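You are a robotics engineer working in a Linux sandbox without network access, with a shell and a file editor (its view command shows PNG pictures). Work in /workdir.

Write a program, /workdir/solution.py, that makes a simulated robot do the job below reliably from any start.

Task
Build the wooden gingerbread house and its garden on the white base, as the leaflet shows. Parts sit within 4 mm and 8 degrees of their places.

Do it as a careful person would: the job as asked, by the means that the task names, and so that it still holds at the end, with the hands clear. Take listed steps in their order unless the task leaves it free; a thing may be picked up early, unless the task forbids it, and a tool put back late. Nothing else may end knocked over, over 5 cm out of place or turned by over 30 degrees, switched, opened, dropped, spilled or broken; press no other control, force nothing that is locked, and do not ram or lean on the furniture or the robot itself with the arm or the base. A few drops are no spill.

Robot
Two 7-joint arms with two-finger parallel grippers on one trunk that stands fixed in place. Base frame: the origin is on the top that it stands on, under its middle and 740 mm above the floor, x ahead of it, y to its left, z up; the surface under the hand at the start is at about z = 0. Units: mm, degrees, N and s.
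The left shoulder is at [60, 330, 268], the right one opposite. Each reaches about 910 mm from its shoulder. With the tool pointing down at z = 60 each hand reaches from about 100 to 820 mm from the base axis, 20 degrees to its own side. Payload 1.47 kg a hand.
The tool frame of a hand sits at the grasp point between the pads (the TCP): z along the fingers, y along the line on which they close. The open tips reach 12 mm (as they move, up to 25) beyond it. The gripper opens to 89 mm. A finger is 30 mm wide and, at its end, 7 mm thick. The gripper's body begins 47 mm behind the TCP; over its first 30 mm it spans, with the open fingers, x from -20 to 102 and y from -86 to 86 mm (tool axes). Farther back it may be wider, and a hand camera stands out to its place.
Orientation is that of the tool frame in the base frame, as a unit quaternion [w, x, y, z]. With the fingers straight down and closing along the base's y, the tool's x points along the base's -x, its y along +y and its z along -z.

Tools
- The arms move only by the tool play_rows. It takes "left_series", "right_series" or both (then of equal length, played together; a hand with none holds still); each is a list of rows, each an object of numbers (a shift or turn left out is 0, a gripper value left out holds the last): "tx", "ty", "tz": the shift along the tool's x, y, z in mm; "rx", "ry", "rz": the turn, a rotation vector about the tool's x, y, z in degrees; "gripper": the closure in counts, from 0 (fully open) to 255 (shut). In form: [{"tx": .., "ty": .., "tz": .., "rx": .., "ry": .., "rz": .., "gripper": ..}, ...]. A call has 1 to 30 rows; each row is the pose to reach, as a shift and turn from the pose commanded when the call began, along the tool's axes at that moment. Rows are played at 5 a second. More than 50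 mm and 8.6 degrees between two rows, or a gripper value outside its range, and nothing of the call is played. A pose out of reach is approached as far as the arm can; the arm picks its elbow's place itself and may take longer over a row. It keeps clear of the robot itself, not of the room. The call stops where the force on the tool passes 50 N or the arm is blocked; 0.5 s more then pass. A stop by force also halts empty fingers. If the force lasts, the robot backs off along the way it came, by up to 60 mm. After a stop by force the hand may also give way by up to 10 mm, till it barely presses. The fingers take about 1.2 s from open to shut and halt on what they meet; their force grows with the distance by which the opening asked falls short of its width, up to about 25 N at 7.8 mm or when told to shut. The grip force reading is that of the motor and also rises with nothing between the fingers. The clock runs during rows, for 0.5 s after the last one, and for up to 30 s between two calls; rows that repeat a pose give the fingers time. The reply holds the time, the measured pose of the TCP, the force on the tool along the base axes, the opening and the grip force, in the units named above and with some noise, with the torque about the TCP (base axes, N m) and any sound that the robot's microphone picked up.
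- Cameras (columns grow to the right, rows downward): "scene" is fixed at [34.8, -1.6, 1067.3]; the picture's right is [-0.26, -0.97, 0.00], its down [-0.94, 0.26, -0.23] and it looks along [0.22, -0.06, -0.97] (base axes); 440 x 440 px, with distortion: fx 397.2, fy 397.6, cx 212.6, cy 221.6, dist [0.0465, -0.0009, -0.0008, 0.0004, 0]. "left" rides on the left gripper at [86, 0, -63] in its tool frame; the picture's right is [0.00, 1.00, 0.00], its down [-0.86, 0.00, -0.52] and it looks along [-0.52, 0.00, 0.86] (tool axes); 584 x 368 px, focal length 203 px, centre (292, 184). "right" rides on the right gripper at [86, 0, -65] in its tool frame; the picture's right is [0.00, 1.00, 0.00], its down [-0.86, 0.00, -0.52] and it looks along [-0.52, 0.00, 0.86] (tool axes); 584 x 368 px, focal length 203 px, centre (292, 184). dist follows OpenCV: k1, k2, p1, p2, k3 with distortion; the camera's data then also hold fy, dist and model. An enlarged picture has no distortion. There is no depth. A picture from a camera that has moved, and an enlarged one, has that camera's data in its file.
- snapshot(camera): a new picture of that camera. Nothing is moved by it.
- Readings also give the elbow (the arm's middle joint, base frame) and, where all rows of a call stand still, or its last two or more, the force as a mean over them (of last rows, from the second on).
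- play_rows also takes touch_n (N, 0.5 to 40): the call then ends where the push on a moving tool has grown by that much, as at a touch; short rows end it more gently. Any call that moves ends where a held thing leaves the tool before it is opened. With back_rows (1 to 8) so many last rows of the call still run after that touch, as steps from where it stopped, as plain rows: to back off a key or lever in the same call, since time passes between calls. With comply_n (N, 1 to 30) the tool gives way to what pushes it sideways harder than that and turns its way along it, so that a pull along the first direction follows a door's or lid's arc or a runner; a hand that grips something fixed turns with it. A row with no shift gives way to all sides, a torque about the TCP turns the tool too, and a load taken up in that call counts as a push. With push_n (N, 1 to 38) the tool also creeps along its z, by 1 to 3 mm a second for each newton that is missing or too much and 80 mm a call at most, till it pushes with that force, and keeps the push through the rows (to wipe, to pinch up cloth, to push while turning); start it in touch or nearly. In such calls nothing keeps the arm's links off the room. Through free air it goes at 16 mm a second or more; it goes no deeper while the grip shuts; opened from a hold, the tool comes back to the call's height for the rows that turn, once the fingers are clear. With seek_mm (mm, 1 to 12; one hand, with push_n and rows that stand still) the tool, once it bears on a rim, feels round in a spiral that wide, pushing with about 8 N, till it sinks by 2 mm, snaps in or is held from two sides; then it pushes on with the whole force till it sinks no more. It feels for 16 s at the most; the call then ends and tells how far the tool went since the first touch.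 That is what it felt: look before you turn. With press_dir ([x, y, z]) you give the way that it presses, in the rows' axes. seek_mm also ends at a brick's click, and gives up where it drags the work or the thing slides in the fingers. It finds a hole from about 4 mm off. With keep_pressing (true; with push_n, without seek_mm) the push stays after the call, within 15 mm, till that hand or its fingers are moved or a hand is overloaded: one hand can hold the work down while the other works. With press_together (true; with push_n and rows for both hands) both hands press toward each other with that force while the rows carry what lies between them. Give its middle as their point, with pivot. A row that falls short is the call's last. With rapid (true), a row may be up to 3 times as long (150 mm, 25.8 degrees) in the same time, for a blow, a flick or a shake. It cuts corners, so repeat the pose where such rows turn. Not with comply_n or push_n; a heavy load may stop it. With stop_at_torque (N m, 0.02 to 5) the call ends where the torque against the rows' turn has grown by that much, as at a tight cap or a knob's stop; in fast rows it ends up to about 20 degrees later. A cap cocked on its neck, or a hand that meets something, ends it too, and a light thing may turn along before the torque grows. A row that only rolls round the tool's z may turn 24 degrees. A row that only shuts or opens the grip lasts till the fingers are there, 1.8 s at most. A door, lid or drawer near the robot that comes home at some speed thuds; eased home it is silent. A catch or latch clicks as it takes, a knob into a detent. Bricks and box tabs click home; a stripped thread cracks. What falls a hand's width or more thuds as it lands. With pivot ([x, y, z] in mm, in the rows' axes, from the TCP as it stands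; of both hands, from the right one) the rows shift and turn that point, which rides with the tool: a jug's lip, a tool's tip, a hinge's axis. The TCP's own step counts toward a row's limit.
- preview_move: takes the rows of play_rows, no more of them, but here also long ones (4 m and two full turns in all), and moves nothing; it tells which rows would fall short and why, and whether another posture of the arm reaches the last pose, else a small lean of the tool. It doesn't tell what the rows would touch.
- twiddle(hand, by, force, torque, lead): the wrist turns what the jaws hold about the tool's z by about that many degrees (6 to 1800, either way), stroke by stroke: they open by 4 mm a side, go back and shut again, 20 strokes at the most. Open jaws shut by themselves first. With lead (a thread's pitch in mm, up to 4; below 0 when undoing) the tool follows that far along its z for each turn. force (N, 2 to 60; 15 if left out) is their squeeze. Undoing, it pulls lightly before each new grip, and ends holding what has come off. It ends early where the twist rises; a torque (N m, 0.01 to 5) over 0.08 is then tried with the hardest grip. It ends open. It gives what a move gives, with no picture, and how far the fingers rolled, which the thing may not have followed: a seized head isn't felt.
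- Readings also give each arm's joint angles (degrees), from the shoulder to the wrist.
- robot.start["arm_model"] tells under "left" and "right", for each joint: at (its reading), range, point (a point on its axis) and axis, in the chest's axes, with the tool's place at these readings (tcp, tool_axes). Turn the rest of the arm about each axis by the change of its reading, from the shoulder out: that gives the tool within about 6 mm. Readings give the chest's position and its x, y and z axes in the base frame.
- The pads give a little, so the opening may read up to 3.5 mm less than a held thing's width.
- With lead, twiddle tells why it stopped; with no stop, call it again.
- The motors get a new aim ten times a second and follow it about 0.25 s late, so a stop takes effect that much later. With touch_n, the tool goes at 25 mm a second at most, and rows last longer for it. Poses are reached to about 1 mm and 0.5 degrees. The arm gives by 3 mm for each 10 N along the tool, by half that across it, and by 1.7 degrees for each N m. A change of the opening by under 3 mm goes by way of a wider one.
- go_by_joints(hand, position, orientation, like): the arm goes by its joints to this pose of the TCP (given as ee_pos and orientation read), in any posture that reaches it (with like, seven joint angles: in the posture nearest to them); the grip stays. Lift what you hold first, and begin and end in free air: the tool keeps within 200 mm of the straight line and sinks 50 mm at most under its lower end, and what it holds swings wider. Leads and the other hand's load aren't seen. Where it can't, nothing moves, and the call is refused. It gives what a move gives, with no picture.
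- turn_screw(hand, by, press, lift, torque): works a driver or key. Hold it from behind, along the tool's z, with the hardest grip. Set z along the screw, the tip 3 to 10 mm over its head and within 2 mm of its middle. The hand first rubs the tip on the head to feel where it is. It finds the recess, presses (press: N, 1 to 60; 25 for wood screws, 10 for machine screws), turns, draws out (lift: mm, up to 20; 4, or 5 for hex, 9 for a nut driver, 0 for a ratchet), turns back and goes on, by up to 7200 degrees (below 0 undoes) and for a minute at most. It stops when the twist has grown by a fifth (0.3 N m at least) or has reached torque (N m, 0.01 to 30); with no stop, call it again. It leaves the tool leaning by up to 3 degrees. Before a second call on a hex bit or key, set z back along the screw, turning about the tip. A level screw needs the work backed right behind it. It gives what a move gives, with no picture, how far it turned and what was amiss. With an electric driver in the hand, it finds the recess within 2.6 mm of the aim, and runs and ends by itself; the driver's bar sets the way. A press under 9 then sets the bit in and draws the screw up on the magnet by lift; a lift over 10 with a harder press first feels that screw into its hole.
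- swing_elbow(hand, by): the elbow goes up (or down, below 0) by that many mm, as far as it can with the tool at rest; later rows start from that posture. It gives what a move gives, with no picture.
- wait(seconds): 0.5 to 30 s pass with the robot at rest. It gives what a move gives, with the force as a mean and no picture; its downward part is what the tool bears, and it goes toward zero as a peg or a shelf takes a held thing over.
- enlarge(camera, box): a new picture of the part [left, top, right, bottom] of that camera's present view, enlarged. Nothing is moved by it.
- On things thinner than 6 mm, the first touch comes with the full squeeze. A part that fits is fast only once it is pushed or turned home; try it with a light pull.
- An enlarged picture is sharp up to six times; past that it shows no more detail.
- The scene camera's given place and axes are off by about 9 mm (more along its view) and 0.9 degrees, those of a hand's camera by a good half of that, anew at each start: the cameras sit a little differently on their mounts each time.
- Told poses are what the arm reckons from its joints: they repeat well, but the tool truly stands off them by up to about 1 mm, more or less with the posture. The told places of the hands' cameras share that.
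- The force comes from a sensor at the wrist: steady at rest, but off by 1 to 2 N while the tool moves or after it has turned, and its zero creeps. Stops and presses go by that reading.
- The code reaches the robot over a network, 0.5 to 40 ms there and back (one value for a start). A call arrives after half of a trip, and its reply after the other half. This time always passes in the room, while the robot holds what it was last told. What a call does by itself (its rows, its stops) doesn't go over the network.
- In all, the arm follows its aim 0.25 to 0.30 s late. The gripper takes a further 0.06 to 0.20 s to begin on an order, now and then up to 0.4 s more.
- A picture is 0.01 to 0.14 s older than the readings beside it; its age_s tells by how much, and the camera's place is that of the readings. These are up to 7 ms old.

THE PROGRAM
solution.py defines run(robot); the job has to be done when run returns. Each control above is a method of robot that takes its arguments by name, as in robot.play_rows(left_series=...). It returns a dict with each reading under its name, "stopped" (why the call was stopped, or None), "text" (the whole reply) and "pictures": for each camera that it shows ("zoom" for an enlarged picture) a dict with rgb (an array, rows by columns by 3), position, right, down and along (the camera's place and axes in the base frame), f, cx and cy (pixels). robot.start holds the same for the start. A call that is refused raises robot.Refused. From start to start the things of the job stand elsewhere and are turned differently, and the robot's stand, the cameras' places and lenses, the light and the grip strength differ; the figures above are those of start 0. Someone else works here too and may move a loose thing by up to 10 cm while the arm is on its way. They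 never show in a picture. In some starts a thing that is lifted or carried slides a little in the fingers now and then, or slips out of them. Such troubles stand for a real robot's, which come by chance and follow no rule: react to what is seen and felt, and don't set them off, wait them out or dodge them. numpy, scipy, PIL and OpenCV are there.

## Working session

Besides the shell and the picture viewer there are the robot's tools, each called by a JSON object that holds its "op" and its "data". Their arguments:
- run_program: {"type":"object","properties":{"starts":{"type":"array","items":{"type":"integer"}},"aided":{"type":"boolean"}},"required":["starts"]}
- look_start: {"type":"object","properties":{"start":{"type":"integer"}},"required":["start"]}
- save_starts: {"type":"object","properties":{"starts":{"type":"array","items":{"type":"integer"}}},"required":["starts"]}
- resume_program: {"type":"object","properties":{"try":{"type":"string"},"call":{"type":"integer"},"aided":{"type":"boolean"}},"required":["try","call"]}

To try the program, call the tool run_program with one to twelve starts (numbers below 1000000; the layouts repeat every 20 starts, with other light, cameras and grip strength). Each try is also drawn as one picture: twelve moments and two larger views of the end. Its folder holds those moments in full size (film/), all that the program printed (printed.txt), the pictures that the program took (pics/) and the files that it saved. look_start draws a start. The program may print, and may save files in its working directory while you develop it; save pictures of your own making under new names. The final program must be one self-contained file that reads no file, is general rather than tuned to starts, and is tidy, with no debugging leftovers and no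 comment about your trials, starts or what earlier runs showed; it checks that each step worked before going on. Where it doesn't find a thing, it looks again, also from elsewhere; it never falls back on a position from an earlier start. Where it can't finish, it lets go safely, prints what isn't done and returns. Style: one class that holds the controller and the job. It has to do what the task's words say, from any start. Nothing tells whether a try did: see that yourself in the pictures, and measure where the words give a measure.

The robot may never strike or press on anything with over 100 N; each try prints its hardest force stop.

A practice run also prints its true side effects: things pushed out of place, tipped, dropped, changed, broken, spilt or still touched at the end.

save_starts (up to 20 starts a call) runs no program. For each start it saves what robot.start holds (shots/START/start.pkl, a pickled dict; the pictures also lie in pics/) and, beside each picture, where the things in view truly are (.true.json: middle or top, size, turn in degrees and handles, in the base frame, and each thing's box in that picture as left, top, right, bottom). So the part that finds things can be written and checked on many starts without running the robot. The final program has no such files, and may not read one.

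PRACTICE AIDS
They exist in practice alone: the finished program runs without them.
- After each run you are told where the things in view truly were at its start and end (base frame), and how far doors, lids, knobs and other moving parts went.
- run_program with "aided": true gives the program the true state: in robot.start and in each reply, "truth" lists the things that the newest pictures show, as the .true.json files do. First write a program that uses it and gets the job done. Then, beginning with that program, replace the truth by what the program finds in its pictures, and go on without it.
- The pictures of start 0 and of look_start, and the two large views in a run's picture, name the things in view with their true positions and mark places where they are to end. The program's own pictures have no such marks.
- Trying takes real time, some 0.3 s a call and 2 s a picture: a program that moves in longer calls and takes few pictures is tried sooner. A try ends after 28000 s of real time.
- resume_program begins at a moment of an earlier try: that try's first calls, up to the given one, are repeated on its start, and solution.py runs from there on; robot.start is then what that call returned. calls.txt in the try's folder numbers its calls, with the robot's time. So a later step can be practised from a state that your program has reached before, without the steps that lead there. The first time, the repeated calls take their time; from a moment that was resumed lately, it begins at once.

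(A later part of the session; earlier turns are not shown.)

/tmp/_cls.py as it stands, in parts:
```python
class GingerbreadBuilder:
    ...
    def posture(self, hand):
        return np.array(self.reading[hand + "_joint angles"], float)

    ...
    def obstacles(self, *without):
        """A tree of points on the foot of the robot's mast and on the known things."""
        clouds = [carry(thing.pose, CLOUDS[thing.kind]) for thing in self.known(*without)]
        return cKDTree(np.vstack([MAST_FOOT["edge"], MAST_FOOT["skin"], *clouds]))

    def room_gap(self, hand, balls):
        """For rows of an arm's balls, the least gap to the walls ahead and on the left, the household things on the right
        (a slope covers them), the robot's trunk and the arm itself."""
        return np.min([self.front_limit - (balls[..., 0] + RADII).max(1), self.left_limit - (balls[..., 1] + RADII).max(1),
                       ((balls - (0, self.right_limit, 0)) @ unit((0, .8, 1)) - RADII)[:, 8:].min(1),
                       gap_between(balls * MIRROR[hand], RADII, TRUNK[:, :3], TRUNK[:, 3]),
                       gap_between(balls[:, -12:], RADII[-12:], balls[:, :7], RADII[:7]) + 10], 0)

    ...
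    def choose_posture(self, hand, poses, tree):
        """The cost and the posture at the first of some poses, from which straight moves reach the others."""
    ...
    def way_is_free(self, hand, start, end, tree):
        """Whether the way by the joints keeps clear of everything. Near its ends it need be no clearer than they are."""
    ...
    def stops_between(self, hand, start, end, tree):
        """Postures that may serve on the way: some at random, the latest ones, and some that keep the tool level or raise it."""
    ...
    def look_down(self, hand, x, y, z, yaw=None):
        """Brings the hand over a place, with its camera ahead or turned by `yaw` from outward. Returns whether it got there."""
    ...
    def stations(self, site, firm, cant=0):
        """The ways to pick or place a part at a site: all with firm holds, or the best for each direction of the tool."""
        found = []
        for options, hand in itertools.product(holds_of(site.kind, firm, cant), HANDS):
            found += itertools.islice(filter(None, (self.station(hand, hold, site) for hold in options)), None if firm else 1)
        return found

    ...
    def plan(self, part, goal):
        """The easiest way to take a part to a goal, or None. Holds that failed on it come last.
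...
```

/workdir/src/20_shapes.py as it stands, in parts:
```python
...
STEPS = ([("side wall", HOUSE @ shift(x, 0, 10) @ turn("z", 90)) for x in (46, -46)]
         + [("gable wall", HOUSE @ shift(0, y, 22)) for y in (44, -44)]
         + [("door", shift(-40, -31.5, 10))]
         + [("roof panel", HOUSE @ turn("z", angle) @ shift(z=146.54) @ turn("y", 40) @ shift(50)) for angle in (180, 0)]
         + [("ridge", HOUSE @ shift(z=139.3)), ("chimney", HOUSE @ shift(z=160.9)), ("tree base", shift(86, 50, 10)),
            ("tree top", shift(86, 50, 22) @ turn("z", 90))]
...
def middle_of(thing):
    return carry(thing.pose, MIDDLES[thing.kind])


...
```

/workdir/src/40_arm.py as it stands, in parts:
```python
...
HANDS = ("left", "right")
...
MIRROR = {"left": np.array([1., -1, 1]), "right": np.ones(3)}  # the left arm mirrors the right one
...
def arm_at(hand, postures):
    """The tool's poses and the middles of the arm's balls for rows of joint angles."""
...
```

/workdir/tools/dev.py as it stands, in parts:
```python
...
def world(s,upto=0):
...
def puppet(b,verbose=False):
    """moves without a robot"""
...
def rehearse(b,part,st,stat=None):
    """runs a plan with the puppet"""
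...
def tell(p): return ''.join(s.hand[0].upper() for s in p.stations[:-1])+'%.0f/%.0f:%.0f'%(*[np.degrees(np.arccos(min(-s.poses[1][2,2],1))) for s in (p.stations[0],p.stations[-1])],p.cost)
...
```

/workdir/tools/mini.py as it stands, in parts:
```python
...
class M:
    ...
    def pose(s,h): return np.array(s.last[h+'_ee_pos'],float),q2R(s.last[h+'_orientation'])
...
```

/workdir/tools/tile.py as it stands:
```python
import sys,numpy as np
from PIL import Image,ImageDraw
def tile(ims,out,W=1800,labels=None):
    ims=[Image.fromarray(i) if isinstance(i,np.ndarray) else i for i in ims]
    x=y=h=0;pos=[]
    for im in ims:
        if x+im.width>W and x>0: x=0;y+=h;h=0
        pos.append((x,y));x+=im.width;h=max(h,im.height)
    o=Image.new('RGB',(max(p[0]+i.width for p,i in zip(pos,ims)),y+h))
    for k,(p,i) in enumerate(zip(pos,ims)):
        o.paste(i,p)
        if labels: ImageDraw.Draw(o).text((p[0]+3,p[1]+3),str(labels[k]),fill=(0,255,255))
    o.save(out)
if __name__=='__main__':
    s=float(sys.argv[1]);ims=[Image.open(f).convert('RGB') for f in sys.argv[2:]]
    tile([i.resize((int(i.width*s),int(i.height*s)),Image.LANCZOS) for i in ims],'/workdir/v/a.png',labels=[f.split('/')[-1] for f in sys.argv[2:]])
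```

```bash
cd /workdir; cat src/50_control.py src/60_find.py
```

```text
class GingerbreadBuilder:
    """Drives the two arms and their cameras, and builds the house. A step that fails raises RuntimeError."""

    def __init__(self, robot):
        self.robot = robot
        self.reading, self.tool, self.held = {}, {}, dict.fromkeys(HANDS)
        self.note(robot.start)
        self.aim, self.trail = dict(self.tool), {hand: [] for hand in HANDS}
        self.at_rest = True
        self.limits = np.array(robot.start["arm_model"]["right"]["range"])
        self.mount = {hand: inverse(self.tool[hand]) @ camera_pose(robot.start["pictures"][hand]) for hand in HANDS}
        self.balance = {hand: np.array([.93, 1, 1.08], np.float32) for hand in HANDS}
        self.things, self.base, self.surveyed, self.base_lost = [], None, False, False
        self.front_limit, self.left_limit, self.right_limit = 700.0, 495.0, -450.0
        self.random = np.random.default_rng(0)

    # ------------------------------------------------------------ readings

    def note(self, reply):
        """Takes the readings of a reply, and notices when a part has slipped out. Returns why the call stopped, or None."""
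        self.reading.update(reply)
        for hand in HANDS:
            self.tool[hand] = shift(*reply[hand + "_ee_pos"])
            self.tool[hand][:3, :3] = Rotation.from_quat(np.roll(reply[hand + "_orientation"], -1)).as_matrix()
        for hand, part in self.held.items():
            if part:
                part.pose = self.tool[hand] @ part.in_hand
            if part and self.opening(hand) < 2:
                self.held[hand], self.aim[hand] = None, self.tool[hand]
                self.lose(part)
                raise RuntimeError(f"the {part.kind} slipped out of the fingers")
        if "left the tool" in (reply["stopped"] or ""):
            self.note(self.robot.wait(seconds=1.5))  # empty fingers shut in this time
        return reply["stopped"]

    @staticmethod
    def lose(part):
        part.last_place, part.pose = middle_of(part), None

    def posture(self, hand):
        return np.array(self.reading[hand + "_joint angles"], float)

    def opening(self, hand):
        return float(np.clip(self.reading[hand + "_width"], 0, 89))

    def rest(self):
        if not self.at_rest:
            self.note(self.robot.wait(seconds=.5))
            self.at_rest = True

    def picture(self, hand, points=None, box=None):
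        """A view from a hand's camera, enlarged to show these points or this box of pixels."""
        self.rest()
        whole = self.robot.start["pictures"][hand]
        size = np.array(whole["rgb"].shape[1::-1])
        if points is not None:
            expected = SimpleNamespace(pose=self.tool[hand] @ self.mount[hand], focal=whole["f"], centre=size / 2)
            places = np.clip(project(expected, points)[0], 0, size)
            half = size / 2 * np.clip((np.ptp(places, axis=0) / size).max() + .04, 1 / 6, 1)
            middle = np.clip((places.min(0) + places.max(0)) / 2, half, size - half)
            box = np.r_[middle - half, middle + half].round(2).tolist()
        if box is None:
            return self.view_of(hand, self.robot.snapshot(camera=hand)["pictures"][hand])
        return self.view_of(hand, self.robot.enlarge(camera=hand, box=box)["pictures"]["zoom"])

    def view_of(self, hand, picture):
        boxes = [(self.tool[each], middle, half + .8) for each in HANDS
                 for middle, half in list(zip(*gripper_boxes(self.opening(each))))[:-2 if each == hand else None]]
        balls = [np.c_[arm_at(each, self.posture(each))[1][0], RADII][~ON_TOOL] for each in HANDS]
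        return SimpleNamespace(
            hand=hand, whole=picture["f"] < 1.01 * self.robot.start["pictures"][hand]["f"], tool=self.tool[hand],
            pose=self.tool[hand] @ self.mount[hand], focal=picture["f"], balance=self.balance[hand],
            centre=np.array([picture["cx"], picture["cy"]]) - .5, size=np.array(picture["rgb"].shape[1::-1]),
            image=cv2.GaussianBlur(np.asarray(picture["rgb"], np.float32), (0, 0), .7), balls=np.vstack(balls + [MAST]),
            robot=joined(*[moved(dict(triangles=CUBE["triangles"] * half + middle, facing=CUBE["facing"]), pose)
                           for pose, middle, half in boxes], MAST_FOOT))

    # ------------------------------------------------------------ straight moves

    def play(self, hand, poses, **options):
        """Moves the tool through these poses. Returns why it was stopped, or None."""
        begin, self.at_rest = inverse(self.aim[hand]), False
        rows = [dict(zip(("tx", "ty", "tz", "rx", "ry", "rz"), steps(begin @ pose).tolist())) for pose in poses[:30]]
        stopped = self.note(self.robot.play_rows(**{hand + "_series": rows}, **options))
        self.aim[hand] = poses[len(rows) - 1]
        if stopped or length((self.aim[hand] - self.tool[hand])[:3, 3]) > 10:
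            self.aim[hand] = self.tool[hand]
            stopped = stopped or "the arm fell short"
        return stopped if stopped or len(poses) <= 30 else self.play(hand, poses[30:], **options)

    def move(self, hand, *goals, pace=20.0, **options):
        """Moves in straight lines through some poses, by at most `pace` mm a row."""
        poses = [self.aim[hand]]
        for goal in goals:
            way = steps(inverse(poses[-1]) @ goal)
            count = int(max(length(way[:3]) / pace, length(way[3:]) / 8)) + 1
            poses += [poses[-1] @ nudge(way * (k + 1) / count) for k in range(count)]
        return self.play(hand, poses[1:], **options)

    def grip(self, hand, opening):
        """Sets the fingers to an opening in mm; 0 shuts them with full force."""
        counts = round(float(np.interp(opening, (0, 8, 30, 66.9, 88.7), (255, 231, 170, 64, 0))))
        self.note(self.robot.play_rows(**{hand + "_series": [{"gripper": counts}] * 2}))

    # ------------------------------------------------------------ postures and long moves

    def known(self, *without):
        """The things whose place is known."""
        return [thing for thing in self.things if thing.pose is not None and not any(thing is each for each in without)]

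    def obstacles(self, *without):
        """A tree of points on the foot of the robot's mast and on the known things."""
        clouds = [carry(thing.pose, CLOUDS[thing.kind]) for thing in self.known(*without)]
        return cKDTree(np.vstack([MAST_FOOT["edge"], MAST_FOOT["skin"], *clouds]))

    def room_gap(self, hand, balls):
        """For rows of an arm's balls, the least gap to the walls ahead and on the left, the household things on the right
        (a slope covers them), the robot's trunk and the arm itself."""
        return np.min([self.front_limit - (balls[..., 0] + RADII).max(1), self.left_limit - (balls[..., 1] + RADII).max(1),
                       ((balls - (0, self.right_limit, 0)) @ unit((0, .8, 1)) - RADII)[:, 8:].min(1),
                       gap_between(balls * MIRROR[hand], RADII, TRUNK[:, :3], TRUNK[:, 3]),
                       gap_between(balls[:, -12:], RADII[-12:], balls[:, :7], RADII[:7]) + 10], 0)

    def rate_postures(self, hand, pose, tree):
        """The postures that reach a pose safely, and how awkward each is."""
        postures = postures_for(hand, pose)
        slack = np.minimum(postures - self.limits[:, 0], self.limits[:, 1] - postures).min(1, initial=99)
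        chosen = (slack > 2) & (abs(postures[:, [0, 2, 4]]) < [150, 105, 125]).all(1) & (postures[:, 3] > 36)
        if not chosen.any():
            return postures[chosen], slack[chosen]
        postures, balls = postures[chosen], arm_at(hand, postures[chosen])[1]
        wrist = tree.query(balls[:, -12:-6], distance_upper_bound=100)[0] - RADII[-12:-6]
        gap = np.minimum(self.room_gap(hand, balls), wrist.min(1))
        strain = np.c_[12 - slack[chosen], 45 - gap, -55 - postures[:, 1], 75 - postures[:, 3], postures[:, 3] - 150,
                       np.minimum(22 - postures[:, 5], 30), 45 - gap_between(balls * MIRROR[hand], RADII, SWEEP, 125)]
        cost = abs(postures) @ [0, 0, .3, 0, .2, 0, .05] + np.maximum(strain, 0) @ [3, 2, 1, 1.5, 1.5, 2, 3]
        return postures[gap > 12], cost[gap > 12]

    def choose_posture(self, hand, poses, tree):
        """The cost and the posture at the first of some poses, from which straight moves reach the others."""
        postures, cost = self.rate_postures(hand, poses[0], tree)
        for pose in poses[1:]:
            later, later_cost = self.rate_postures(hand, pose, tree) if len(postures) else (postures, cost)
            change = length((postures[:, None] - later) * [.6, 1, .6, 1, 1, 1, 1])
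            cost = cost + np.where(change < 60, later_cost + 2 * np.maximum(change - 25, 0), np.inf).min(1, initial=np.inf)
        change = abs(postures - self.posture(hand))
        cost = cost + .08 * change.max(1, initial=0) + .04 * change.sum(1)
        return (cost.min(), postures[cost.argmin()]) if np.isfinite(cost).any() else (np.inf, None)

    def way_is_free(self, hand, start, end, tree):
        """Whether the way by the joints keeps clear of everything. Near its ends it need be no clearer than they are."""
        poses, balls = arm_at(hand, np.linspace(start, end, int(abs(end - start).max() / 2.5) + 8))
        track, part = poses[:, :3, 3], self.held[hand]
        swerve = length(track - np.linspace(track[0], track[-1], len(track))).max()
        if swerve > 160 or track[:, 2].min() < track[[0, -1], 2].min() - 35:
            return False
        cloud = np.vstack([gripper_cloud(self.opening(hand)), *([carry(part.in_hand, CLOUDS[part.kind])] if part else [])])
        points, links = thinned(cloud, 13) @ poses[:, :3, :3].transpose(0, 2, 1) + track[:, None], balls[:, 8:-6]
        gaps = [(np.minimum(points[..., 2].min(1), (links[..., 2] - RADII[8:-6]).min(1)), 85), (self.room_gap(hand, balls), 18),
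                (gap_between(balls, RADII, arm_at(OTHER[hand], self.posture(OTHER[hand]))[1], RADII), 25),
                ((tree.query(links, distance_upper_bound=90)[0] - RADII[8:-6]).min(1), 30)]
        if any(gap.min() < min(wanted, gap[0] - 3, max(gap[-1] - 3, 0)) for gap, wanted in gaps):
            return False
        wanted = np.min([tree.query(each, distance_upper_bound=35)[0].min() - 3 + .15 * length((points - each)[..., :2])
                         for each in points[[0, -1]]], 0, initial=32)
        return all((tree.query(each, distance_upper_bound=32)[0] >= gap).all() for each, gap in zip(points, wanted))

    def stops_between(self, hand, start, end, tree):
        """Postures that may serve on the way: some at random, the latest ones, and some that keep the tool level or raise it."""
        middle = np.array([(start[0] + start[2] + end[0] + end[2]) / 2, -8, 0, 105, 0, 83, (start[6] + end[6]) / 2])
        stops = list(np.clip(middle + self.random.normal(size=(24, 7)) * (30, 15, 15, 15, 20, 30, 50), *(.95 * self.limits.T)))
        stops += self.trail[hand][-6:]
        postures = np.linspace(start, end, 5)
        poses = arm_at(hand, postures)[0]
        for posture, pose, height in zip(postures, poses, np.linspace(*poses[[0, -1], 2, 3], 5)):
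            for rise in (0, 50, 110, 180):
                options, cost = self.rate_postures(hand, shift(z=height + rise - pose[2, 3]) @ pose, tree)
                stops += [options[np.argmin(cost + length(options - posture))]] if len(options) else []
        return [stop for stop in stops if self.is_clear(hand, stop, tree)]

    def is_clear(self, hand, posture, tree):
        balls = arm_at(hand, posture)[1]
        return min(self.room_gap(hand, balls)[0], (tree.query(balls[0, 8:])[0] - RADII[8:]).min()) > 18

    def find_way(self, hand, end, refused=()):
        """The shortest free chain of postures that leads to this one, or None. A load is carried low."""
        start, tree = self.posture(hand), self.obstacles(self.held[hand])
        stops = np.array([start, end, *self.stops_between(hand, start, end, tree)])
        ways, reached = [(0, [0])], set()
        while ways:
            cost, way = heapq.heappop(ways)
            leg = stops[way[-2:]]
            if way[-1] in reached or way[1:] and (any(abs(leg - each).max() < 12 for each in refused)
                                                  or not self.way_is_free(hand, *leg, tree)):
                continue
            if way[-1] == 1:
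                return list(stops[way[1:]])
            reached.add(way[-1])
            heights = arm_at(hand, (stops + leg[-1]) / 2)[0][:, 2, 3] if self.held[hand] else 0
            for index, effort in enumerate(25 + length(stops - leg[-1]) * (1 + (heights / 300) ** 2)):
                heapq.heappush(ways, (cost + effort, way + [index]))
        return None

    def follow(self, hand, way):
        """Goes through a chain of postures. Returns the leg that the robot refused, if any, in a list."""
        for posture in way:
            pose, self.at_rest = arm_at(hand, posture)[0][0], False
            try:
                stopped = self.note(self.robot.go_by_joints(
                    hand=hand, position=pose[:3, 3].tolist(), like=posture.tolist(),
                    orientation=np.roll(Rotation.from_matrix(pose[:3, :3]).as_quat(), 1).tolist()))
            except self.robot.Refused:
                LOG("NOTE refused", hand, self.posture(hand), posture, self.posture(OTHER[hand]))  #dev
                return [np.array([self.posture(hand), posture])]
            self.aim[hand] = self.tool[hand] if stopped else pose
            if stopped:
                raise RuntimeError(stopped)
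            self.trail[hand].append(posture)
        return []

    def make_room(self, hand, postures, wanted):
        """Swings the other arm aside if it is idle and too near these postures of this one."""
        other, balls, tree = OTHER[hand], arm_at(hand, postures)[1], self.obstacles()

        def gap_to(posture):
            return min(gap_between(balls, RADII, arm_at(other, posture)[1], RADII).min(), wanted + 40)

        present = gap_to(self.posture(other))
        if present > wanted or self.held[other]:
            return
        spots = [np.array([swing, shoulder, 0, elbow, 0, nod, self.posture(other)[6]])
                 for shoulder, elbow, nod in ((-15, 118, 77), (-35, 118, 25), (-55, 125, 40)) for swing in range(10, -61, -10)]
        for spot in sorted(spots, key=lambda each: -gap_to(each)):
            way = gap_to(spot) > present + 5 and self.is_clear(other, spot, tree) and self.find_way(other, spot)
            if way and not self.follow(other, way):
                return

    def travel(self, hand, posture):
        refused = []
        for wanted in (40, 90, 160, 160):
            self.make_room(hand, np.linspace(self.posture(hand), posture, 9)[1:], wanted)
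            way = self.find_way(hand, posture, refused)
            leg = self.follow(hand, way) if way else []
            if way and not leg:
                return
            refused += leg
            if not way and wanted > 40 and self.tool[hand][2, 3] < 230:
                self.move(hand, shift(z=60) @ self.aim[hand], pace=5, touch_n=6)
        raise RuntimeError(f"there is no free way for the {hand} arm")

    def go(self, hand, *poses):
        """Goes by the joints to the first pose, in a posture from which straight moves reach the others."""
        posture = self.choose_posture(hand, poses, self.obstacles(self.held[hand]))[1]
        if posture is None:
            raise RuntimeError(f"the {hand} arm doesn't reach there")
        self.travel(hand, posture)

    # ------------------------------------------------------------ finding things

    def scenery(self, *without):
        return [moved(SHAPES[thing.kind], thing.pose) for thing in self.known(*without)]

    def discover(self, kind, views):
        """Fits for the unknown things of this kind that rest in a usual way in the views, the best first."""
        shape, others = LOOKS[kind], self.scenery()
        floors = () if kind in FURNITURE else ("rack", "tray") if kind == "ridge" else ("rack", "tray", "base")
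        solid_things = [thing for thing in self.known() if thing.kind not in floors]
        taken = [carry(thing.pose, CLOUDS[thing.kind]) for thing in solid_things]
        seeds = [(score, pose @ rest, view) for view in views if view.whole for rest in RESTS[kind]
                 for score, pose in search(view, moved(shape, rest), taken, (-120, -60) if kind == "leaflet" else (0, 360))]
        fits = []
        for _, pose, view in sorted(seeds, key=lambda seed: -seed[0])[:4 if kind in FURNITURE else 24]:
            about = shift(*carry(pose, shape["edge"].mean(0)))
            if kind in FURNITURE:
                fits.append(fit_shape(shape, pose, [view], others, (6, 6, 4, .4, .4, 3), about))
            else:
                ray = unit(view.pose[:3, 3] - about[:3, 3])
                about = about @ spin(np.degrees(np.cross((0, 0, 1), ray)))
                fits.append(fit_shape(shape, shift(*4 * ray) @ pose, views, others, (3, 3, 12, 8, 8, 8), about))
        found = []
        for fit in sorted(fits, key=score_of, reverse=True):
            fit.kind = kind
            if all(overlap(fit, each) < .3 for each in found + solid_things):
                found.append(fit)
        return found

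    def fit_anyhow(self, kind, views, middle, reach, guesses=()):
        """The best fit for an unknown part that lies in any way within reach of a point, or about as guessed."""
        parts, others, fits = [thing for thing in self.known() if thing.kind not in FURNITURE], self.scenery(), []
        showing = [view for view in views if view.whole or in_sight(view, middle + CORNERS * reach, []).mean() > .4]
        for pose in [*guesses, *tumble(kind, showing, [carry(part.pose, HULLS[part.kind]) for part in parts], middle, reach)]:
            for spread, starts in (((4, 4, 6, 6, 6, 6), 60), ((2, 2, 2, 3, 3, 3), 24)):
                fit = fit_shape(SHAPES[kind], pose, views, others, spread, shift(*carry(pose, MIDDLES[kind])), starts)
                fit.kind, pose = kind, fit.pose
            fit.score *= all(overlap(fit, part) < .5 for part in parts if part.kind == kind or part.kind in PLATES)
            fits.append(fit)
        SHOW("anyhow", views, kind, max(fits, key=score_of))  #dev
        return max(fits, key=score_of)

    def add(self, kind, pose):
        self.things.append(SimpleNamespace(kind=kind, pose=pose, last_place=None, in_hand=None, goal=None, tried=[], least_score=SURE))
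        return self.things[-1]

    def look_down(self, hand, x, y, z, yaw=None):
        """Brings the hand over a place, with its camera ahead or turned by `yaw` from outward. Returns whether it got there."""
        outward = np.degrees(np.arctan2(y - SHOULDER[1] * MIRROR[hand][1], x - SHOULDER[0]))
        pose, tree = shift(x, y, z) @ turn("z", 0 if yaw is None else outward + yaw) @ DOWN, self.obstacles()
        cost, posture = self.choose_posture(hand, [pose], tree)
        if cost > 200 or not self.is_clear(hand, posture, tree):
            return False
        self.travel(hand, posture)
        return True

    def overview(self, x, y, height=360, hands=None):
        """Views of the table from as nearly over a place as a hand gets: a whole picture and its middle in four enlarged ones."""
        for share, hand in itertools.product((0, .2, .4, .6), hands or handiest(x, y)):
            if self.look_down(hand, x + share * (360 - x), y * (1 - share / 2), height):
                return [self.picture(hand)] + [self.picture(hand, box=[left, top, left + 260, top + 164])
                                               for left in (32, 292) for top in (0, 150)]
        return []

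    def close_view(self, hand, thing, margin=1.2):
        self.rest()
        return self.picture(hand, carry(thing.pose, MIDDLES[thing.kind] + (HULLS[thing.kind] - MIDDLES[thing.kind]) * margin))

    def look_round(self, thing, *others):
        """Close views of a thing with some room round it, and of others, from two sides above it."""
        (x, y, z), points = middle_of(thing), self.obstacles().data
        height = points[length(points[:, :2] - (x, y)) < 120, 2].max(initial=z + 50) + 70
        room = (carry(thing.pose, HULLS[thing.kind])[:, None] + 18 * CORNERS).reshape(-1, 3)
        for share, hand in itertools.product((0, .3, .6), handiest(x, y)):
            views = []
            for yaw in (-50, 50, 130, -130):
                if self.look_down(hand, x + share * (360 - x), y * (1 - share / 2), height + 100 * share, yaw):
                    views += [self.close_view(hand, each, 1.1) for each in others] + [self.picture(hand, room)]
                if len(views) > len(others) + 1:
                    return views
        return []

    def calibrate(self, hand):
        """Finds how the camera sits on the hand, from views of the base, which lies flat on the table."""
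        sightings, middle = [], self.base.pose[:3, 3]
        places = [middle + share * ((380, -200, 0) * MIRROR[hand] - middle) for share in (0, .2, .4)]
        for yaw in (-135, -45, 45, 135):
            if not any(self.look_down(hand, *place[:2], 240, yaw) for place in places):
                continue
            view = self.close_view(hand, self.base, 1.1)
            fit = fit_shape(SHAPES["base"], self.base.pose, [view], [], (9, 9, 6, .6, .6, 1.5), self.base.pose)
            fit = fit_shape(SHAPES["base"], fit.pose, [view], [], (2, 2, 3, .6, .6, .5), fit.pose)
            SHOW("cal", [view], "base", fit)  #dev
            if fit.score > .5:
                weight = np.linalg.inv(np.linalg.cholesky(fit.doubt + np.diag([.1, .1, .1, .04, .04, .04]) ** 2))
                sightings.append((view.pose, inverse(view.pose) @ fit.pose, weight))

        def base_pose(guess):
            return flat(self.base.pose) @ nudge(guess[6:])

        def misses(guess):
            return np.concatenate([weight @ steps(inverse(base_pose(guess)) @ told @ nudge(guess[:6]) @ seen)
                                   for told, seen, weight in sightings] + [guess / (4, 4, 6, .4, .4, .4, 99, 99, .7, .15, .15, 99)])

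        solution = least_squares(misses, np.zeros(12))
        LOG("cal", hand, len(sightings), solution.x, abs(solution.fun).max())  #dev
        if len(sightings) < 2 or abs(solution.fun).max() > 6:
            raise RuntimeError("the views of the base don't agree")
        self.mount[hand], self.base.pose = self.mount[hand] @ nudge(solution.x[:6]), base_pose(solution.x)

    def find_furniture(self, kind, views):
        """Finds one of the large things in these views, or else in new ones."""
        for views in itertools.chain([views], (self.overview(x, y) for x, y, _ in LOOKOUTS)):
            fits = self.discover(kind, views)
            LOG(kind, [round(fit.score, 2) for fit in fits])  #dev
            if fits and fits[0].score > .2:
                return self.add(kind, flat(fits[0].pose))
        raise RuntimeError(f"the {kind} can't be found")

    def survey(self):
        """Finds what stands on the table, and calibrates both cameras on the way."""
        self.things, views = [], {}
        for hand, sides in (("right", (-110, -400)), ("left", (40, 330))):
            self.grip(hand, 89)
            views[hand] = [view for y in sides for view in self.overview(400, y, hands=[hand])]
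            self.balance[hand][:] = white_balance(views[hand][0].image)
        middle = views["right"][:5] + views["left"][:5]
        self.base = self.find_furniture("base", middle)
        self.front_limit = np.clip(self.find_furniture("leaflet", middle).pose[0, 3] + 222, 700, 755)
        for hand in HANDS:
            self.calibrate(hand)
            for view in views[hand]:
                view.pose = view.tool @ self.mount[hand]
        KEEP("survey", views["right"] + views["left"])  #dev
        rack = self.find_furniture("rack", views["left"])
        self.left_limit, self.right_limit = max(self.left_limit, rack.pose[1, 3] + 250), rack.pose[1, 3] - 850
        for kind, pose in RACK:
            self.add(kind, rack.pose @ pose)
        self.find_tray(views["right"])
        loose = views["right"] + views["left"][:5]
        for kind in ("roof panel", "ridge", "candy post", "chimney"):
            fits = [fit for fit in self.discover(kind, loose) if fit.score > .15]
            LOG(kind, [round(fit.score, 2) for fit in fits[:4]])  #dev
            for fit in (fits + [None] * 2)[:sum(each == kind for each, _ in STEPS)]:
                if fit and len(RESTS[kind]) > 1:  # a small part may lie otherwise than it first seemed
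                    fit = max(fit, self.fit_anyhow(kind, loose, middle_of(fit), (20, 20, 25)), key=score_of)
                part = self.add(kind, fit and fit.pose)
                if fit and fit.score < .44:
                    self.lose(part)
        self.surveyed, self.base.last_place = True, middle_of(self.base)
        for part in self.things:
            if part.pose is None:
                self.find(part)

    def find_tray(self, views):
        """Finds the board that the roof's parts came on. It only matters as an obstacle."""
        seeds = palest_boards(views[0], [carry(thing.pose, CLOUDS[thing.kind]) for thing in self.known()])
        fit = max((fit_shape(SHAPES["tray"], pose, views, self.scenery(), (8, 8, 1, .2, .2, 2), pose) for pose in seeds), key=score_of)
        LOG("tray", fit.score)  #dev
        if fit.score > .2:
            self.add("tray", flat(fit.pose))

    def find_base(self):
        """Finds the base again, with all that is built on it."""
        built = [(thing, inverse(self.base.pose) @ thing.pose) for thing in self.built()]
        shape, others = joined(*[moved(SHAPES[thing.kind], pose) for thing, pose in built]), self.scenery(*self.built())
        for x, y, _ in [self.base.pose[:3, 3] + (40, 0, 0), *LOOKOUTS[:3]]:
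            views = self.overview(max(x, 240), y)
            seeds = [shift(*aside) @ self.base.pose for aside in itertools.product(range(-100, 101, 25), repeat=2)]
            seeds += [pose for view in views[:1] for _, pose in search(view, LOOKS["base"], [], (0, 360))]
            for spread, count in (((10, 10, 1, .2, .2, 6), 1), ((4, 4, 2, .3, .3, 2), 5)):
                fits = sorted((fit_shape(shape, flat(pose), views[:count], others, spread, pose) for pose in seeds), key=score_of)
                seeds = [fit.pose for fit in fits[-5:]]
            LOG("NOTE base", fits[-1].score)  #dev
            if fits[-1].score > .45:
                for thing, pose in built:
                    thing.pose = flat(fits[-1].pose) @ pose
                self.base_lost = False
                return
        raise RuntimeError("the base can't be found")

    def traces_of(self, part):
        """Fits that may be a lost part: first from round the place where it was last seen, then from all over the table."""
        last = LOOKOUTS[0] if part.last_place is None else part.last_place
        for x, y, z in [last, *sorted(LOOKOUTS, key=lambda place: length(place - last))]:
            views, top = self.overview(max(x + 20, 240), y, 310), max(z, 80)
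            if views:
                yield self.fit_anyhow(part.kind, views, np.array([x, y, top / 2]), (150, 150, top / 2))
                yield from self.discover(part.kind, views)[:1]

    def find(self, part):
        """Looks for a lost part, and makes sure of it from close by. A doubtful fit is taken only if no better one turns up."""
        fits = []
        for index, trace in enumerate(self.traces_of(part)):
            fresh = trace.score > .3 and all(length(middle_of(trace) - middle_of(fit)) > 15 for fit in fits)
            views = fresh and self.look_round(trace)
            if views:
                guesses = [shift(rise / 2, 0, rise) @ trace.pose for rise in (-10, 0, 10)]
                fits.append(self.fit_anyhow(part.kind, views, middle_of(trace), (25, 25, 40), guesses))
                LOG("NOTE find", part.kind, trace.score, fits[-1].score, 0.0, middle_of(fits[-1]), fits[-1].pose[2, :3])  #dev
            best = max(fits, key=score_of, default=None)
            if best and best.score > max(.65 - .025 * index, .42):
                part.pose, part.least_score, part.tried = best.pose, min(SURE, .7 * best.score), []
                return
        raise RuntimeError(f"a {part.kind} can't be found")
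```

```bash
cd /workdir; cat tools/dev.py; cat src/40_arm.py
```

```text
import sys,glob,pickle,json,time
sys.path.insert(0,'/workdir/tools')
for f in sorted(glob.glob('/workdir/src/[0-8]*.py')): exec(compile(open(f).read(),f,'exec')) if not f.split('/')[-1].startswith(('5','6','7','8')) else None
_c=''.join(open(f).read() for f in sorted(glob.glob('/workdir/src/[5-8]*.py')))
open('/tmp/_cls.py','w').write(_c); exec(compile(_c,'/tmp/_cls.py','exec'))
from tile import tile
from PIL import Image
np.set_printoptions(suppress=True,precision=2,linewidth=170)
def load(f): return pickle.load(open(f,'rb'))
KIND={'snow base':'base','toy door':'door','cookie figure':'figure','icing ridge':'ridge','wall board':'rack','roof board':'tray','gingerbread house leaflet':'leaflet'}
def kind_of(t): return KIND.get(t['name'],t['name'])
def true_pose(t):
    return shift(*t['centre'])@turn('z',t['yaw'])@shift(*-MIDDLES[kind_of(t)])
def mkview(d):
    v=SimpleNamespace(**d); v.raw=d['image']; v.whole=d['focal']<210; v.image=cv2.GaussianBlur(np.asarray(d['image'],np.float32),(0,0),.7); return v
def survey(s):
    views,truth=load(f'/workdir/data/s{s}.pkl'); return [mkview(d) for d in views],[t for t in truth if kind_of(t) in SHAPES]
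def overlay(v,placed,others=(),k=2,crop=True,pad=25,size=None,cols=((0,255,255),(255,0,255),(0,255,0))):
    es=[edges_in(v,p,list(others),np.eye(4)) for p in placed]
    allp=np.vstack([e.places for e in es]+[np.zeros((0,2))])
    if crop and len(allp):
        lo=np.maximum(allp.min(0)-pad,0).astype(int); hi=np.minimum(allp.max(0)+pad,v.size).astype(int)
    else: lo=np.array([0,0]); hi=v.size
    if size: k=size/max(hi-lo)
    raw=v.raw if hasattr(v,'raw') else np.clip(v.image,0,255).astype(np.uint8)
    im=cv2.resize(np.ascontiguousarray(raw[lo[1]:hi[1],lo[0]:hi[0]]),None,fx=k,fy=k,interpolation=cv2.INTER_CUBIC)
    for i,e in enumerate(es):
        for p in e.places:
            q=((p-lo+.5)*k-.5)
            cv2.circle(im,tuple((q*16).round().astype(int).tolist()),10,cols[i%len(cols)],-1,cv2.LINE_AA,4)
    return im
def balance_from(v,pose):
    sh=moved(SHAPES['base'],pose); pts=sh['skin'][(sh['paint']==WHITE)&(sh['outward'][:,2]>.9)]
    c=pixels_at(v.image,project(v,pts[in_sight(v,pts,[])])[0]); return np.median(c[:,1:2]/c,0)
def balanced(s):
    views,truth=survey(s); P=true_pose([t for t in truth if kind_of(t)=='base'][0])
    b={v.hand:balance_from(v,P) for v in views if v.tag[-3:]=='110' and v.focal<250}
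    for v in views: v.balance=b[v.hand]
    return views,truth
def blank():
    b=GingerbreadBuilder.__new__(GingerbreadBuilder); b.things=[]; b.held=dict.fromkeys(HANDS); return b
def rough_cal(views,truth):
    from scipy.optimize import least_squares
    for h in HANDS:
        obs=[]
        for v in views:
            if v.hand!=h: continue
            for t in truth:
                k=kind_of(t)
                if k in('base','roof panel','side wall') and t['tilt']==0:
                    P=true_pose(t); r=fit_shape(SHAPES[k],P,[v],[],[6,6,4,.5,.5,1],P)
                    if r.score>.5 and r.points>200:
                        pts=some(SHAPES[k]['edge'],20); obs.append((v,carry(P,pts),project(v,carry(r.pose,pts))[0]))
        f=lambda x: np.concatenate([(project(SimpleNamespace(pose=v.told@nudge(x),focal=v.focal,centre=v.centre),a)[0]-b).ravel() for v,a,b in obs]+[x/[2,2,2,.2,.2,.2]])
        x=least_squares(f,np.zeros(6),loss='soft_l1').x
        for v in views:
            if v.hand==h: v.pose=v.told@nudge(x)
def LOG(*a): pass
SHOW=KEEP=SAVE=STATE=LOG
def kept(run,vs): return [mkview(load(f'/workdir/runs/{run}/{d}') if isinstance(d,str) else d) for d in vs]
def record(run,n):
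    vs,k=load(f'/workdir/runs/{run}/f{n:03d}.pkl'); k=SimpleNamespace(**k); k.views=kept(run,vs)
    k.shape=SHAPES[k.name] if k.shape is None else k.shape
    k.others=[moved(SHAPES[q],P) for q,P in k.things if not ((q==k.name or k.name=='site' and q=='base') and length((P-k.pose)[:3,3])<15)]
    return k
def world(s,upto=0):
    b=GingerbreadBuilder(SimpleNamespace(start=load(f'/workdir/shots/{s}/start.pkl')))
    truth=[t for t in load(f'/workdir/data/truth{s}.pkl') if kind_of(t) in SHAPES]; found=load(f'/workdir/data/found{s}.pkl')
    for t in truth:
        k=kind_of(t); P=true_pose(t)
        if t['tilt']>1 or k=='leaflet': P=min([f for f in found if f.kind==k],key=lambda f:length(carry(f.pose,MIDDLES[k])-t['centre'])).pose
        th=b.add(k,flat(P) if k in FURNITURE else P)
        if k=='base': b.base=th
    if not any(t.kind=='rack' for t in b.things): b.add('rack',flat([f for f in found if f.kind=='rack'][0].pose))
    b.left_limit=max(495,[t for t in b.things if t.kind=='rack'][0].pose[1,3]+250)
    b.right_limit=[t for t in b.things if t.kind=='rack'][0].pose[1,3]-850
    for k,G in STEPS[:upto]:
        t=[t for t in b.things if t.kind==k and t.goal is None][0]; t.pose=b.base.pose@G; t.goal=G
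    return b
def resumed(run,n):
    b=GingerbreadBuilder(SimpleNamespace(start=load(f'/workdir/runs/{run}/start.pkl'))); vars(b).update(load(f'/workdir/runs/{run}/state{n}.pkl')); return b
def puppet(b,verbose=False):
    """moves without a robot"""
    def at(hand,q): b.reading[hand+'_joint angles']=q; b.tool[hand]=b.aim[hand]=arm_at(hand,q)[0][0]; b.held[hand] and setattr(b.held[hand],'pose',b.tool[hand]@b.held[hand].in_hand)
    def follow(hand,way):
        for q in way:
            if verbose:
                P,B=arm_at(hand,np.linspace(b.posture(hand),q,30)); o=OTHER[hand]
                print('  ',hand,q.round(),P[-1,:3,3].round(),'arm gap %.0f room %.0f'%(gap_between(B,RADII,arm_at(o,b.posture(o))[1],RADII).min(),b.room_gap(hand,B).min()),'zmin %.0f zmax %.0f'%(P[:,2,3].min(),P[:,2,3].max()))
            at(hand,q); b.trail[hand].append(q); b.legs=getattr(b,'legs',0)+1
        return []
    def move(hand,*P,**k):
        if verbose: print('   move',hand,P[-1][:3,3].round())
        b.escapes=getattr(b,'escapes',0)+1; q=postures_for(hand,P[-1],1); at(hand,q[length(q-b.posture(hand)).argmin()])
    b.follow=follow; b.at=at; b.move=move; return b
def rehearse(b,part,st,stat=None):
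    """runs a plan with the puppet"""
    def slide(hand,P):
        q=postures_for(hand,P,1); b.at(hand,q[length(q-b.posture(hand)).argmin()])
    for i,s in enumerate(st[:-1]):
        if i: b.go(OTHER[s.hand],*s.giver_poses)
        b.go(s.hand,*s.poses); slide(s.hand,s.poses[1]); b.held=dict.fromkeys(HANDS); b.held[s.hand]=part; part.in_hand=inverse(s.hold.pose)
        slide(OTHER[s.hand],s.giver_poses[1]) if i else slide(s.hand,s.poses[2])
    s=st[-1]; b.go(s.hand,*s.poses); slide(s.hand,s.poses[1]); b.held[s.hand]=None; slide(s.hand,s.poses[2])
def tell(p): return ''.join(s.hand[0].upper() for s in p.stations[:-1])+'%.0f/%.0f:%.0f'%(*[np.degrees(np.arccos(min(-s.poses[1][2,2],1))) for s in (p.stations[0],p.stations[-1])],p.cost)
def layout(s): return [t for t in load(f'/workdir/data/truth{s%20}.pkl') if kind_of(t) in SHAPES]
def surveys():
    return [f.split('/')[-2] for f in sorted(glob.glob('/workdir/runs/*/survey.pkl'))]
def survey_views(name):
    """right 10, left 10"""
    if name.isdigit():
        views,truth=survey(int(name)); bal={v.hand:white_balance(v.image) for v in views if v.tag[-3:]=='110' and v.whole}
        for v in views: v.balance=bal[v.hand]
        f=f'/workdir/data/cal{name}.pkl'; views=[v for v in views if v.tag!='base']
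        if not glob.glob(f): rough_cal(views,truth); pickle.dump([v.pose for v in views],open(f,'wb'))
        for v,P in zip(views,load(f)): v.pose=P
        return int(name),sorted(views,key=lambda v:v.hand=='left')
    return int(name.split('start')[1]),kept(name,load(f'/workdir/runs/{name}/survey.pkl')[0])
def drop(s,n):
    run=f'028_start{s}'; vs,k=load(f'/workdir/runs/{run}/drop{n}.pkl'); k=SimpleNamespace(**k); k.views=kept(run,vs)
    k.b=blank(); k.b.things=[t for t in k.things if not hasattr(t,'fake')]; k.name=f'{s}.{n}'; return k
DROPS=[(int(f.split('start')[1].split('/')[0]),int(f[-5])) for f in sorted(glob.glob('/workdir/runs/028_start*/drop?.pkl'))]
def stuck(run):
    d,i=load(f'/workdir/data/stuck_{run}.pkl'); b=GingerbreadBuilder(SimpleNamespace(start=load(f'/workdir/runs/{run}/start.pkl'))); r=b.robot; vars(b).update(d); b.robot=r
    return puppet(b),b.things[i],b.base.pose@b.steps_left()[0][1]
def fall(n):
    s,i,j,P=load(f'/workdir/data/fall{n}.pkl'); b=puppet(world(s,i)); part=b.things[j]; part.pose=P; part.last_place=middle_of(part)
    b.front_limit=705 if s in(7,13,15,16,17) else 755
    return b,part,b.base.pose@STEPS[i][1]
# ---------------------------------------------------------------- the robot's geometry

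HANDS = ("left", "right")
OTHER = {"left": "right", "right": "left"}
MIRROR = {"left": np.array([1., -1, 1]), "right": np.ones(3)}  # the left arm mirrors the right one
SHOULDER = np.array([60., -330, 268])
UPPER_ARM, FOREARM, WRIST = np.array([52.5, 0, 293]), np.array([77.5, 0, -342.5]), np.array([76., 0, -247])
DOWN = turn("x", 180)  # fingers down, camera ahead
# Balls that cover an arm: the joint that they follow, their middle from there, their radius.
BALLS = np.array([(0, 0, 0, -240, 66), (0, 0, 0, -160, 55), (0, 0, 0, -80, 55), (0, 0, 0, 0, 58), (1, 0, 75, 0, 58),
                  (1, 0, 75, 90, 56), (1, 0, 25, 150, 55), (2, 10, -10, 220, 55), (3, 0, 0, 0, 56), (3, 0, -70, 0, 56),
                  (3, 50, -65, -50, 55), (3, 77, -20, -105, 52), (3, 77, 0, -170, 50), (4, 0, -10, 115, 46),
                  (4, 0, -45, 60, 45), (4, 0, -50, 0, 50), (5, 10, 0, 0, 50), (5, 76, 0, 10, 50), (5, 76, 0, -55, 44),
                  (6, 0, 0, -120, 58), (6, 0, 40, -65, 45), (6, 0, -40, -65, 45), (6, 88, 0, -82, 30),
                  (6, 0, 30, -8, 32), (6, 0, -30, -8, 32)], float)
RADII, ON_TOOL = BALLS[:, 4], BALLS[:, 0] == 6
MAST = np.array([(10 - z / 5, 0, z, 24) for z in range(130, 800, 30)])
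MAST_FOOT = joined(prism(arc(0, 0, 52), 0, 80, WHITE, spacing=6), prism(rectangle(-20, 0, 196, 54), 80, 118, WHITE, spacing=4))
TRUNK = np.vstack([MAST, BALLS[:4, 1:] + (*SHOULDER * MIRROR["left"], 0)])  # as the right arm meets it
SWEEP = np.array([(60, 330, 290), (60, 330, 400)])  # the other shoulder turns within 125 mm of these points
PAD_HALF_WIDTH = 16.0


def turns(axis, angles):
    """Rotation matrices about y or z for an array of angles in radians."""
    a, b = (2, 0) if axis == "y" else (0, 1)
    matrices = np.tile(np.eye(3), (len(angles), 1, 1))
    matrices[:, a, a] = matrices[:, b, b] = np.cos(angles)
    matrices[:, b, a] = np.sin(angles)
    matrices[:, a, b] = -matrices[:, b, a]
    return matrices


def arm_at(hand, postures):
    """The tool's poses and the middles of the arm's balls for rows of joint angles."""
    angles = np.radians((np.atleast_2d(postures) - [0, 0, 0, 180, 0, 0, 0]) * [1, 1, 1, 1, -1, 1, -1])
    axes, origin, balls = np.eye(3), np.tile(SHOULDER, (len(angles), 1)), []
    for joint, axis in enumerate("zyzyzyz"):
        axes = axes @ turns(axis, angles[:, joint]) @ (DOWN[:3, :3] if joint == 6 else np.eye(3))
        balls.append(origin[:, None] + BALLS[BALLS[:, 0] == joint, 1:4] @ axes.transpose(0, 2, 1))
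        origin = origin + axes @ {2: UPPER_ARM, 3: FOREARM, 5: WRIST}.get(joint, np.zeros(3))
    poses = np.tile(np.eye(4), (len(angles), 1, 1))
    poses[:, :3, :3], poses[:, :3, 3] = axes * np.outer(MIRROR[hand], MIRROR[hand]), origin * MIRROR[hand]
    return poses, np.concatenate(balls, 1) * MIRROR[hand]


def postures_for(hand, pose, step=2.0):
    """Rows of joint angles that put the tool at this pose, for a sweep of the last joint."""
    def pitch(vectors):
        return np.arctan2(vectors[..., 0], vectors[..., 2])

    last = np.radians(np.arange(-174, 175, step))
    axes = pose[:3, :3] * np.outer(MIRROR[hand], MIRROR[hand]) @ DOWN[:3, :3] @ turns("z", last)
    wrist = pose[:3, 3] * MIRROR[hand] - SHOULDER - axes @ WRIST
    bend = (length(wrist) ** 2 - UPPER_ARM @ UPPER_ARM - FOREARM @ FOREARM) / (2 * length(UPPER_ARM) * length(FOREARM))
    elbow = pitch(UPPER_ARM) - pitch(FOREARM) + np.arccos(np.clip(bend, -1, 1))
    in_forearm, in_hand = turns("y", -elbow) @ UPPER_ARM + FOREARM, np.einsum("nij,ni->nj", axes, wrist)
    reached = (abs(bend) < 1) & (abs(in_hand[:, 1]) < abs(in_forearm[:, 0]))
    twist = np.arcsin(np.clip(in_hand[:, 1] / in_forearm[:, 0], -1, 1))
    found = []
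    for roll in (twist, np.pi - twist):
        nod = pitch(np.einsum("nij,nj->ni", turns("z", roll), in_forearm)) - pitch(in_hand)
        upper = axes @ turns("y", -nod) @ turns("z", roll) @ turns("y", -elbow)
        for way in (1, -1):
            found.append(np.c_[np.arctan2(way * upper[:, 1, 2], way * upper[:, 0, 2]),
                               way * np.arccos(np.clip(upper[:, 2, 2], -1, 1)),
                               np.arctan2(way * upper[:, 2, 1], -way * upper[:, 2, 0]), elbow, roll, nod, last][reached])
    return (np.degrees(np.vstack(found)) + 180) % 360 - 180 + [0, 0, 0, 180, 0, 0, 0]


def handiest(x, y):
    """Both hands, first the one that is more at ease over this place."""
    return sorted(HANDS, key=lambda hand: abs(length((SHOULDER * MIRROR[hand])[:2] - (x, y)) - 370))


def gap_between(balls, radii, others, other_radii):
    """The least gap between each row of balls and other balls."""
    squares = np.sum(balls ** 2, -1)[..., None] + np.sum(others ** 2, -1)[..., None, :] - 2 * balls @ np.swapaxes(others, -1, -2)
    return ((np.sqrt(abs(squares)) - other_radii).min(-1) - radii).min(-1)


def tip_reach(opening):
    """How far the finger tips stand beyond the TCP; they swing on 55 mm links."""
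    return float(np.sqrt(55 ** 2 - (opening / 2 - 8.9) ** 2) - 29.4)


@functools.lru_cache
def gripper_boxes(opening):
    """Boxes (middle, half size) that cover the hand, in the tool's frame: the pads first, the camera last."""
    half, tip = opening / 2, tip_reach(opening)
    finger = [(-PAD_HALF_WIDTH, PAD_HALF_WIDTH, half, half + 7, tip - 39, tip),
              (-8.5, 8.5, half + 7, half + 13.5, tip - 40, tip - 9), (-14, 14, half + 1, half + 17, tip - 52, tip - 39),
              (-14, 14, min(half + 4, 26), half + 20, -47, tip - 52), (-10, 10, half + 15, half + 30, -60, tip - 47),
              (-9, 9, half + 30, 54 + .75 * half, -85, tip - 56)]
    limits = [(x0, x1, *sorted((way * y0, way * y1)), z0, z1) for x0, x1, y0, y1, z0, z1 in finger for way in (1, -1)]
    limits += [(-26, 26, -53, 53, -80, -45), (-38, 38, -53, 53, -210, -80), (-57, -30, -18, 18, -122, -75),
               (30, 90, -9, 9, -130, -85), (70, 110, -21, 21, -102, -52)]
    limits = np.array(limits, float).reshape(-1, 3, 2)
    return limits.mean(2), (limits[..., 1] - limits[..., 0]) / 2


CORNERS = np.array(list(itertools.product((-1, 1), repeat=3)), float)
CUBE = prism(rectangle(0, 0, 2, 2), -1, 1, WHITE, spacing=.5)


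def gripper_cloud(opening):
    middles, halves = gripper_boxes(opening)
    return (middles[:, None] + halves[:, None] * np.vstack([CORNERS, CUBE["edge"]])).reshape(-1, 3)


def gripper_gap(pose, opening, points, table=True):
    """The least gap between the hand at this pose and these points or the table. All but the pads get a margin."""
    middles, halves = gripper_boxes(opening)
    halves = halves + 2 * (np.arange(len(halves)) > 1)[:, None]
    gap = (carry(pose, middles)[:, 2] - halves @ abs(pose[2, :3])).min() if table else 10
    x, y, z = local = pose[:3, :3].T @ (points - pose[:3, 3]).T
    local = local[:, (z < 36) & (abs(y) < np.minimum(opening / 2 + 50 - z, 100)) & (x > z / 2 - 50) & ((x < 40) | (z < -40))]
    outside = [abs(along - middle[:, None]) - half[:, None] for along, middle, half in zip(local, middles.T, halves.T)]
    return float(functools.reduce(np.maximum, outside).min(initial=min(gap, 10)))
```

```bash
cd /workdir; cat > /tmp/t8.py <<'E'
exec(open('/workdir/tools/dev.py').read())
b=puppet(world(8,8),True)
for h in HANDS: b.look_down(h,340,-280*MIRROR[h][1],330)
k,G=STEPS[8]; t=[t for t in b.things if t.kind==k][0]
p=b.plan(t,b.base.pose@G); print(tell(p), middle_of(t), b.base.pose[:3,3], b.right_limit)
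for s in p.stations:
    q=b.choose_posture(s.hand,s.poses,b.obstacles(t)); print(q, s.poses[1][:3,2], s.poses[1][:3,0])
try: rehearse(b,t,p.stations)
except RuntimeError as e:
    print(e); h='right'; tree=b.obstacles(t); s=p.stations[-1]; end=b.choose_posture(h,s.poses,tree)[1]; st=b.posture(h)
    print(st,end,b.tool[h][:3,3],b.room_gap(h,arm_at(h,st)[1]),b.room_gap(h,arm_at(h,end)[1]))
    stops=b.stops_between(h,st,end,tree); print(len(stops),sum(b.way_is_free(h,st,x,tree) for x in stops),sum(b.way_is_free(h,x,end,tree) for x in stops))
E
python3 /tmp/t8.py
```

```text
   left [ -2. -39.   9. 133.   5.  85.   4.] [340. 280. 330.] arm gap 184 room -3 zmin 256 zmax 330
   right [ 10. -38.   0. 133.   0.  85.  10.] [ 340. -280.  330.] arm gap 246 room 186 zmin 330 zmax 336
R31/60:258 [ 526.93 -404.64   15.72] [ 280. -101.    0.] -641.0
(np.float64(154.58641634645295), array([-117.39,   67.3 ,   87.16,  147.37,  -82.1 ,   38.57,    2.  ])) [ 0.47  0.21 -0.86] [0.76 0.4  0.51]
(np.float64(37.456134076593194), array([ 65.66,  17.27,  -1.28, 100.51, -28.87, 115.18, -30.  ])) [ 0.08 -0.86 -0.5 ] [-0.04  0.5  -0.87]
there is no free way for the right arm
[  9.87 -38.15   0.18 133.34   0.11  84.8   10.  ] [ 65.66  17.27  -1.28 100.51 -28.87 115.18 -30.  ] [ 340. -280.  330.] [185.7] [201.72]
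42 41 39
```

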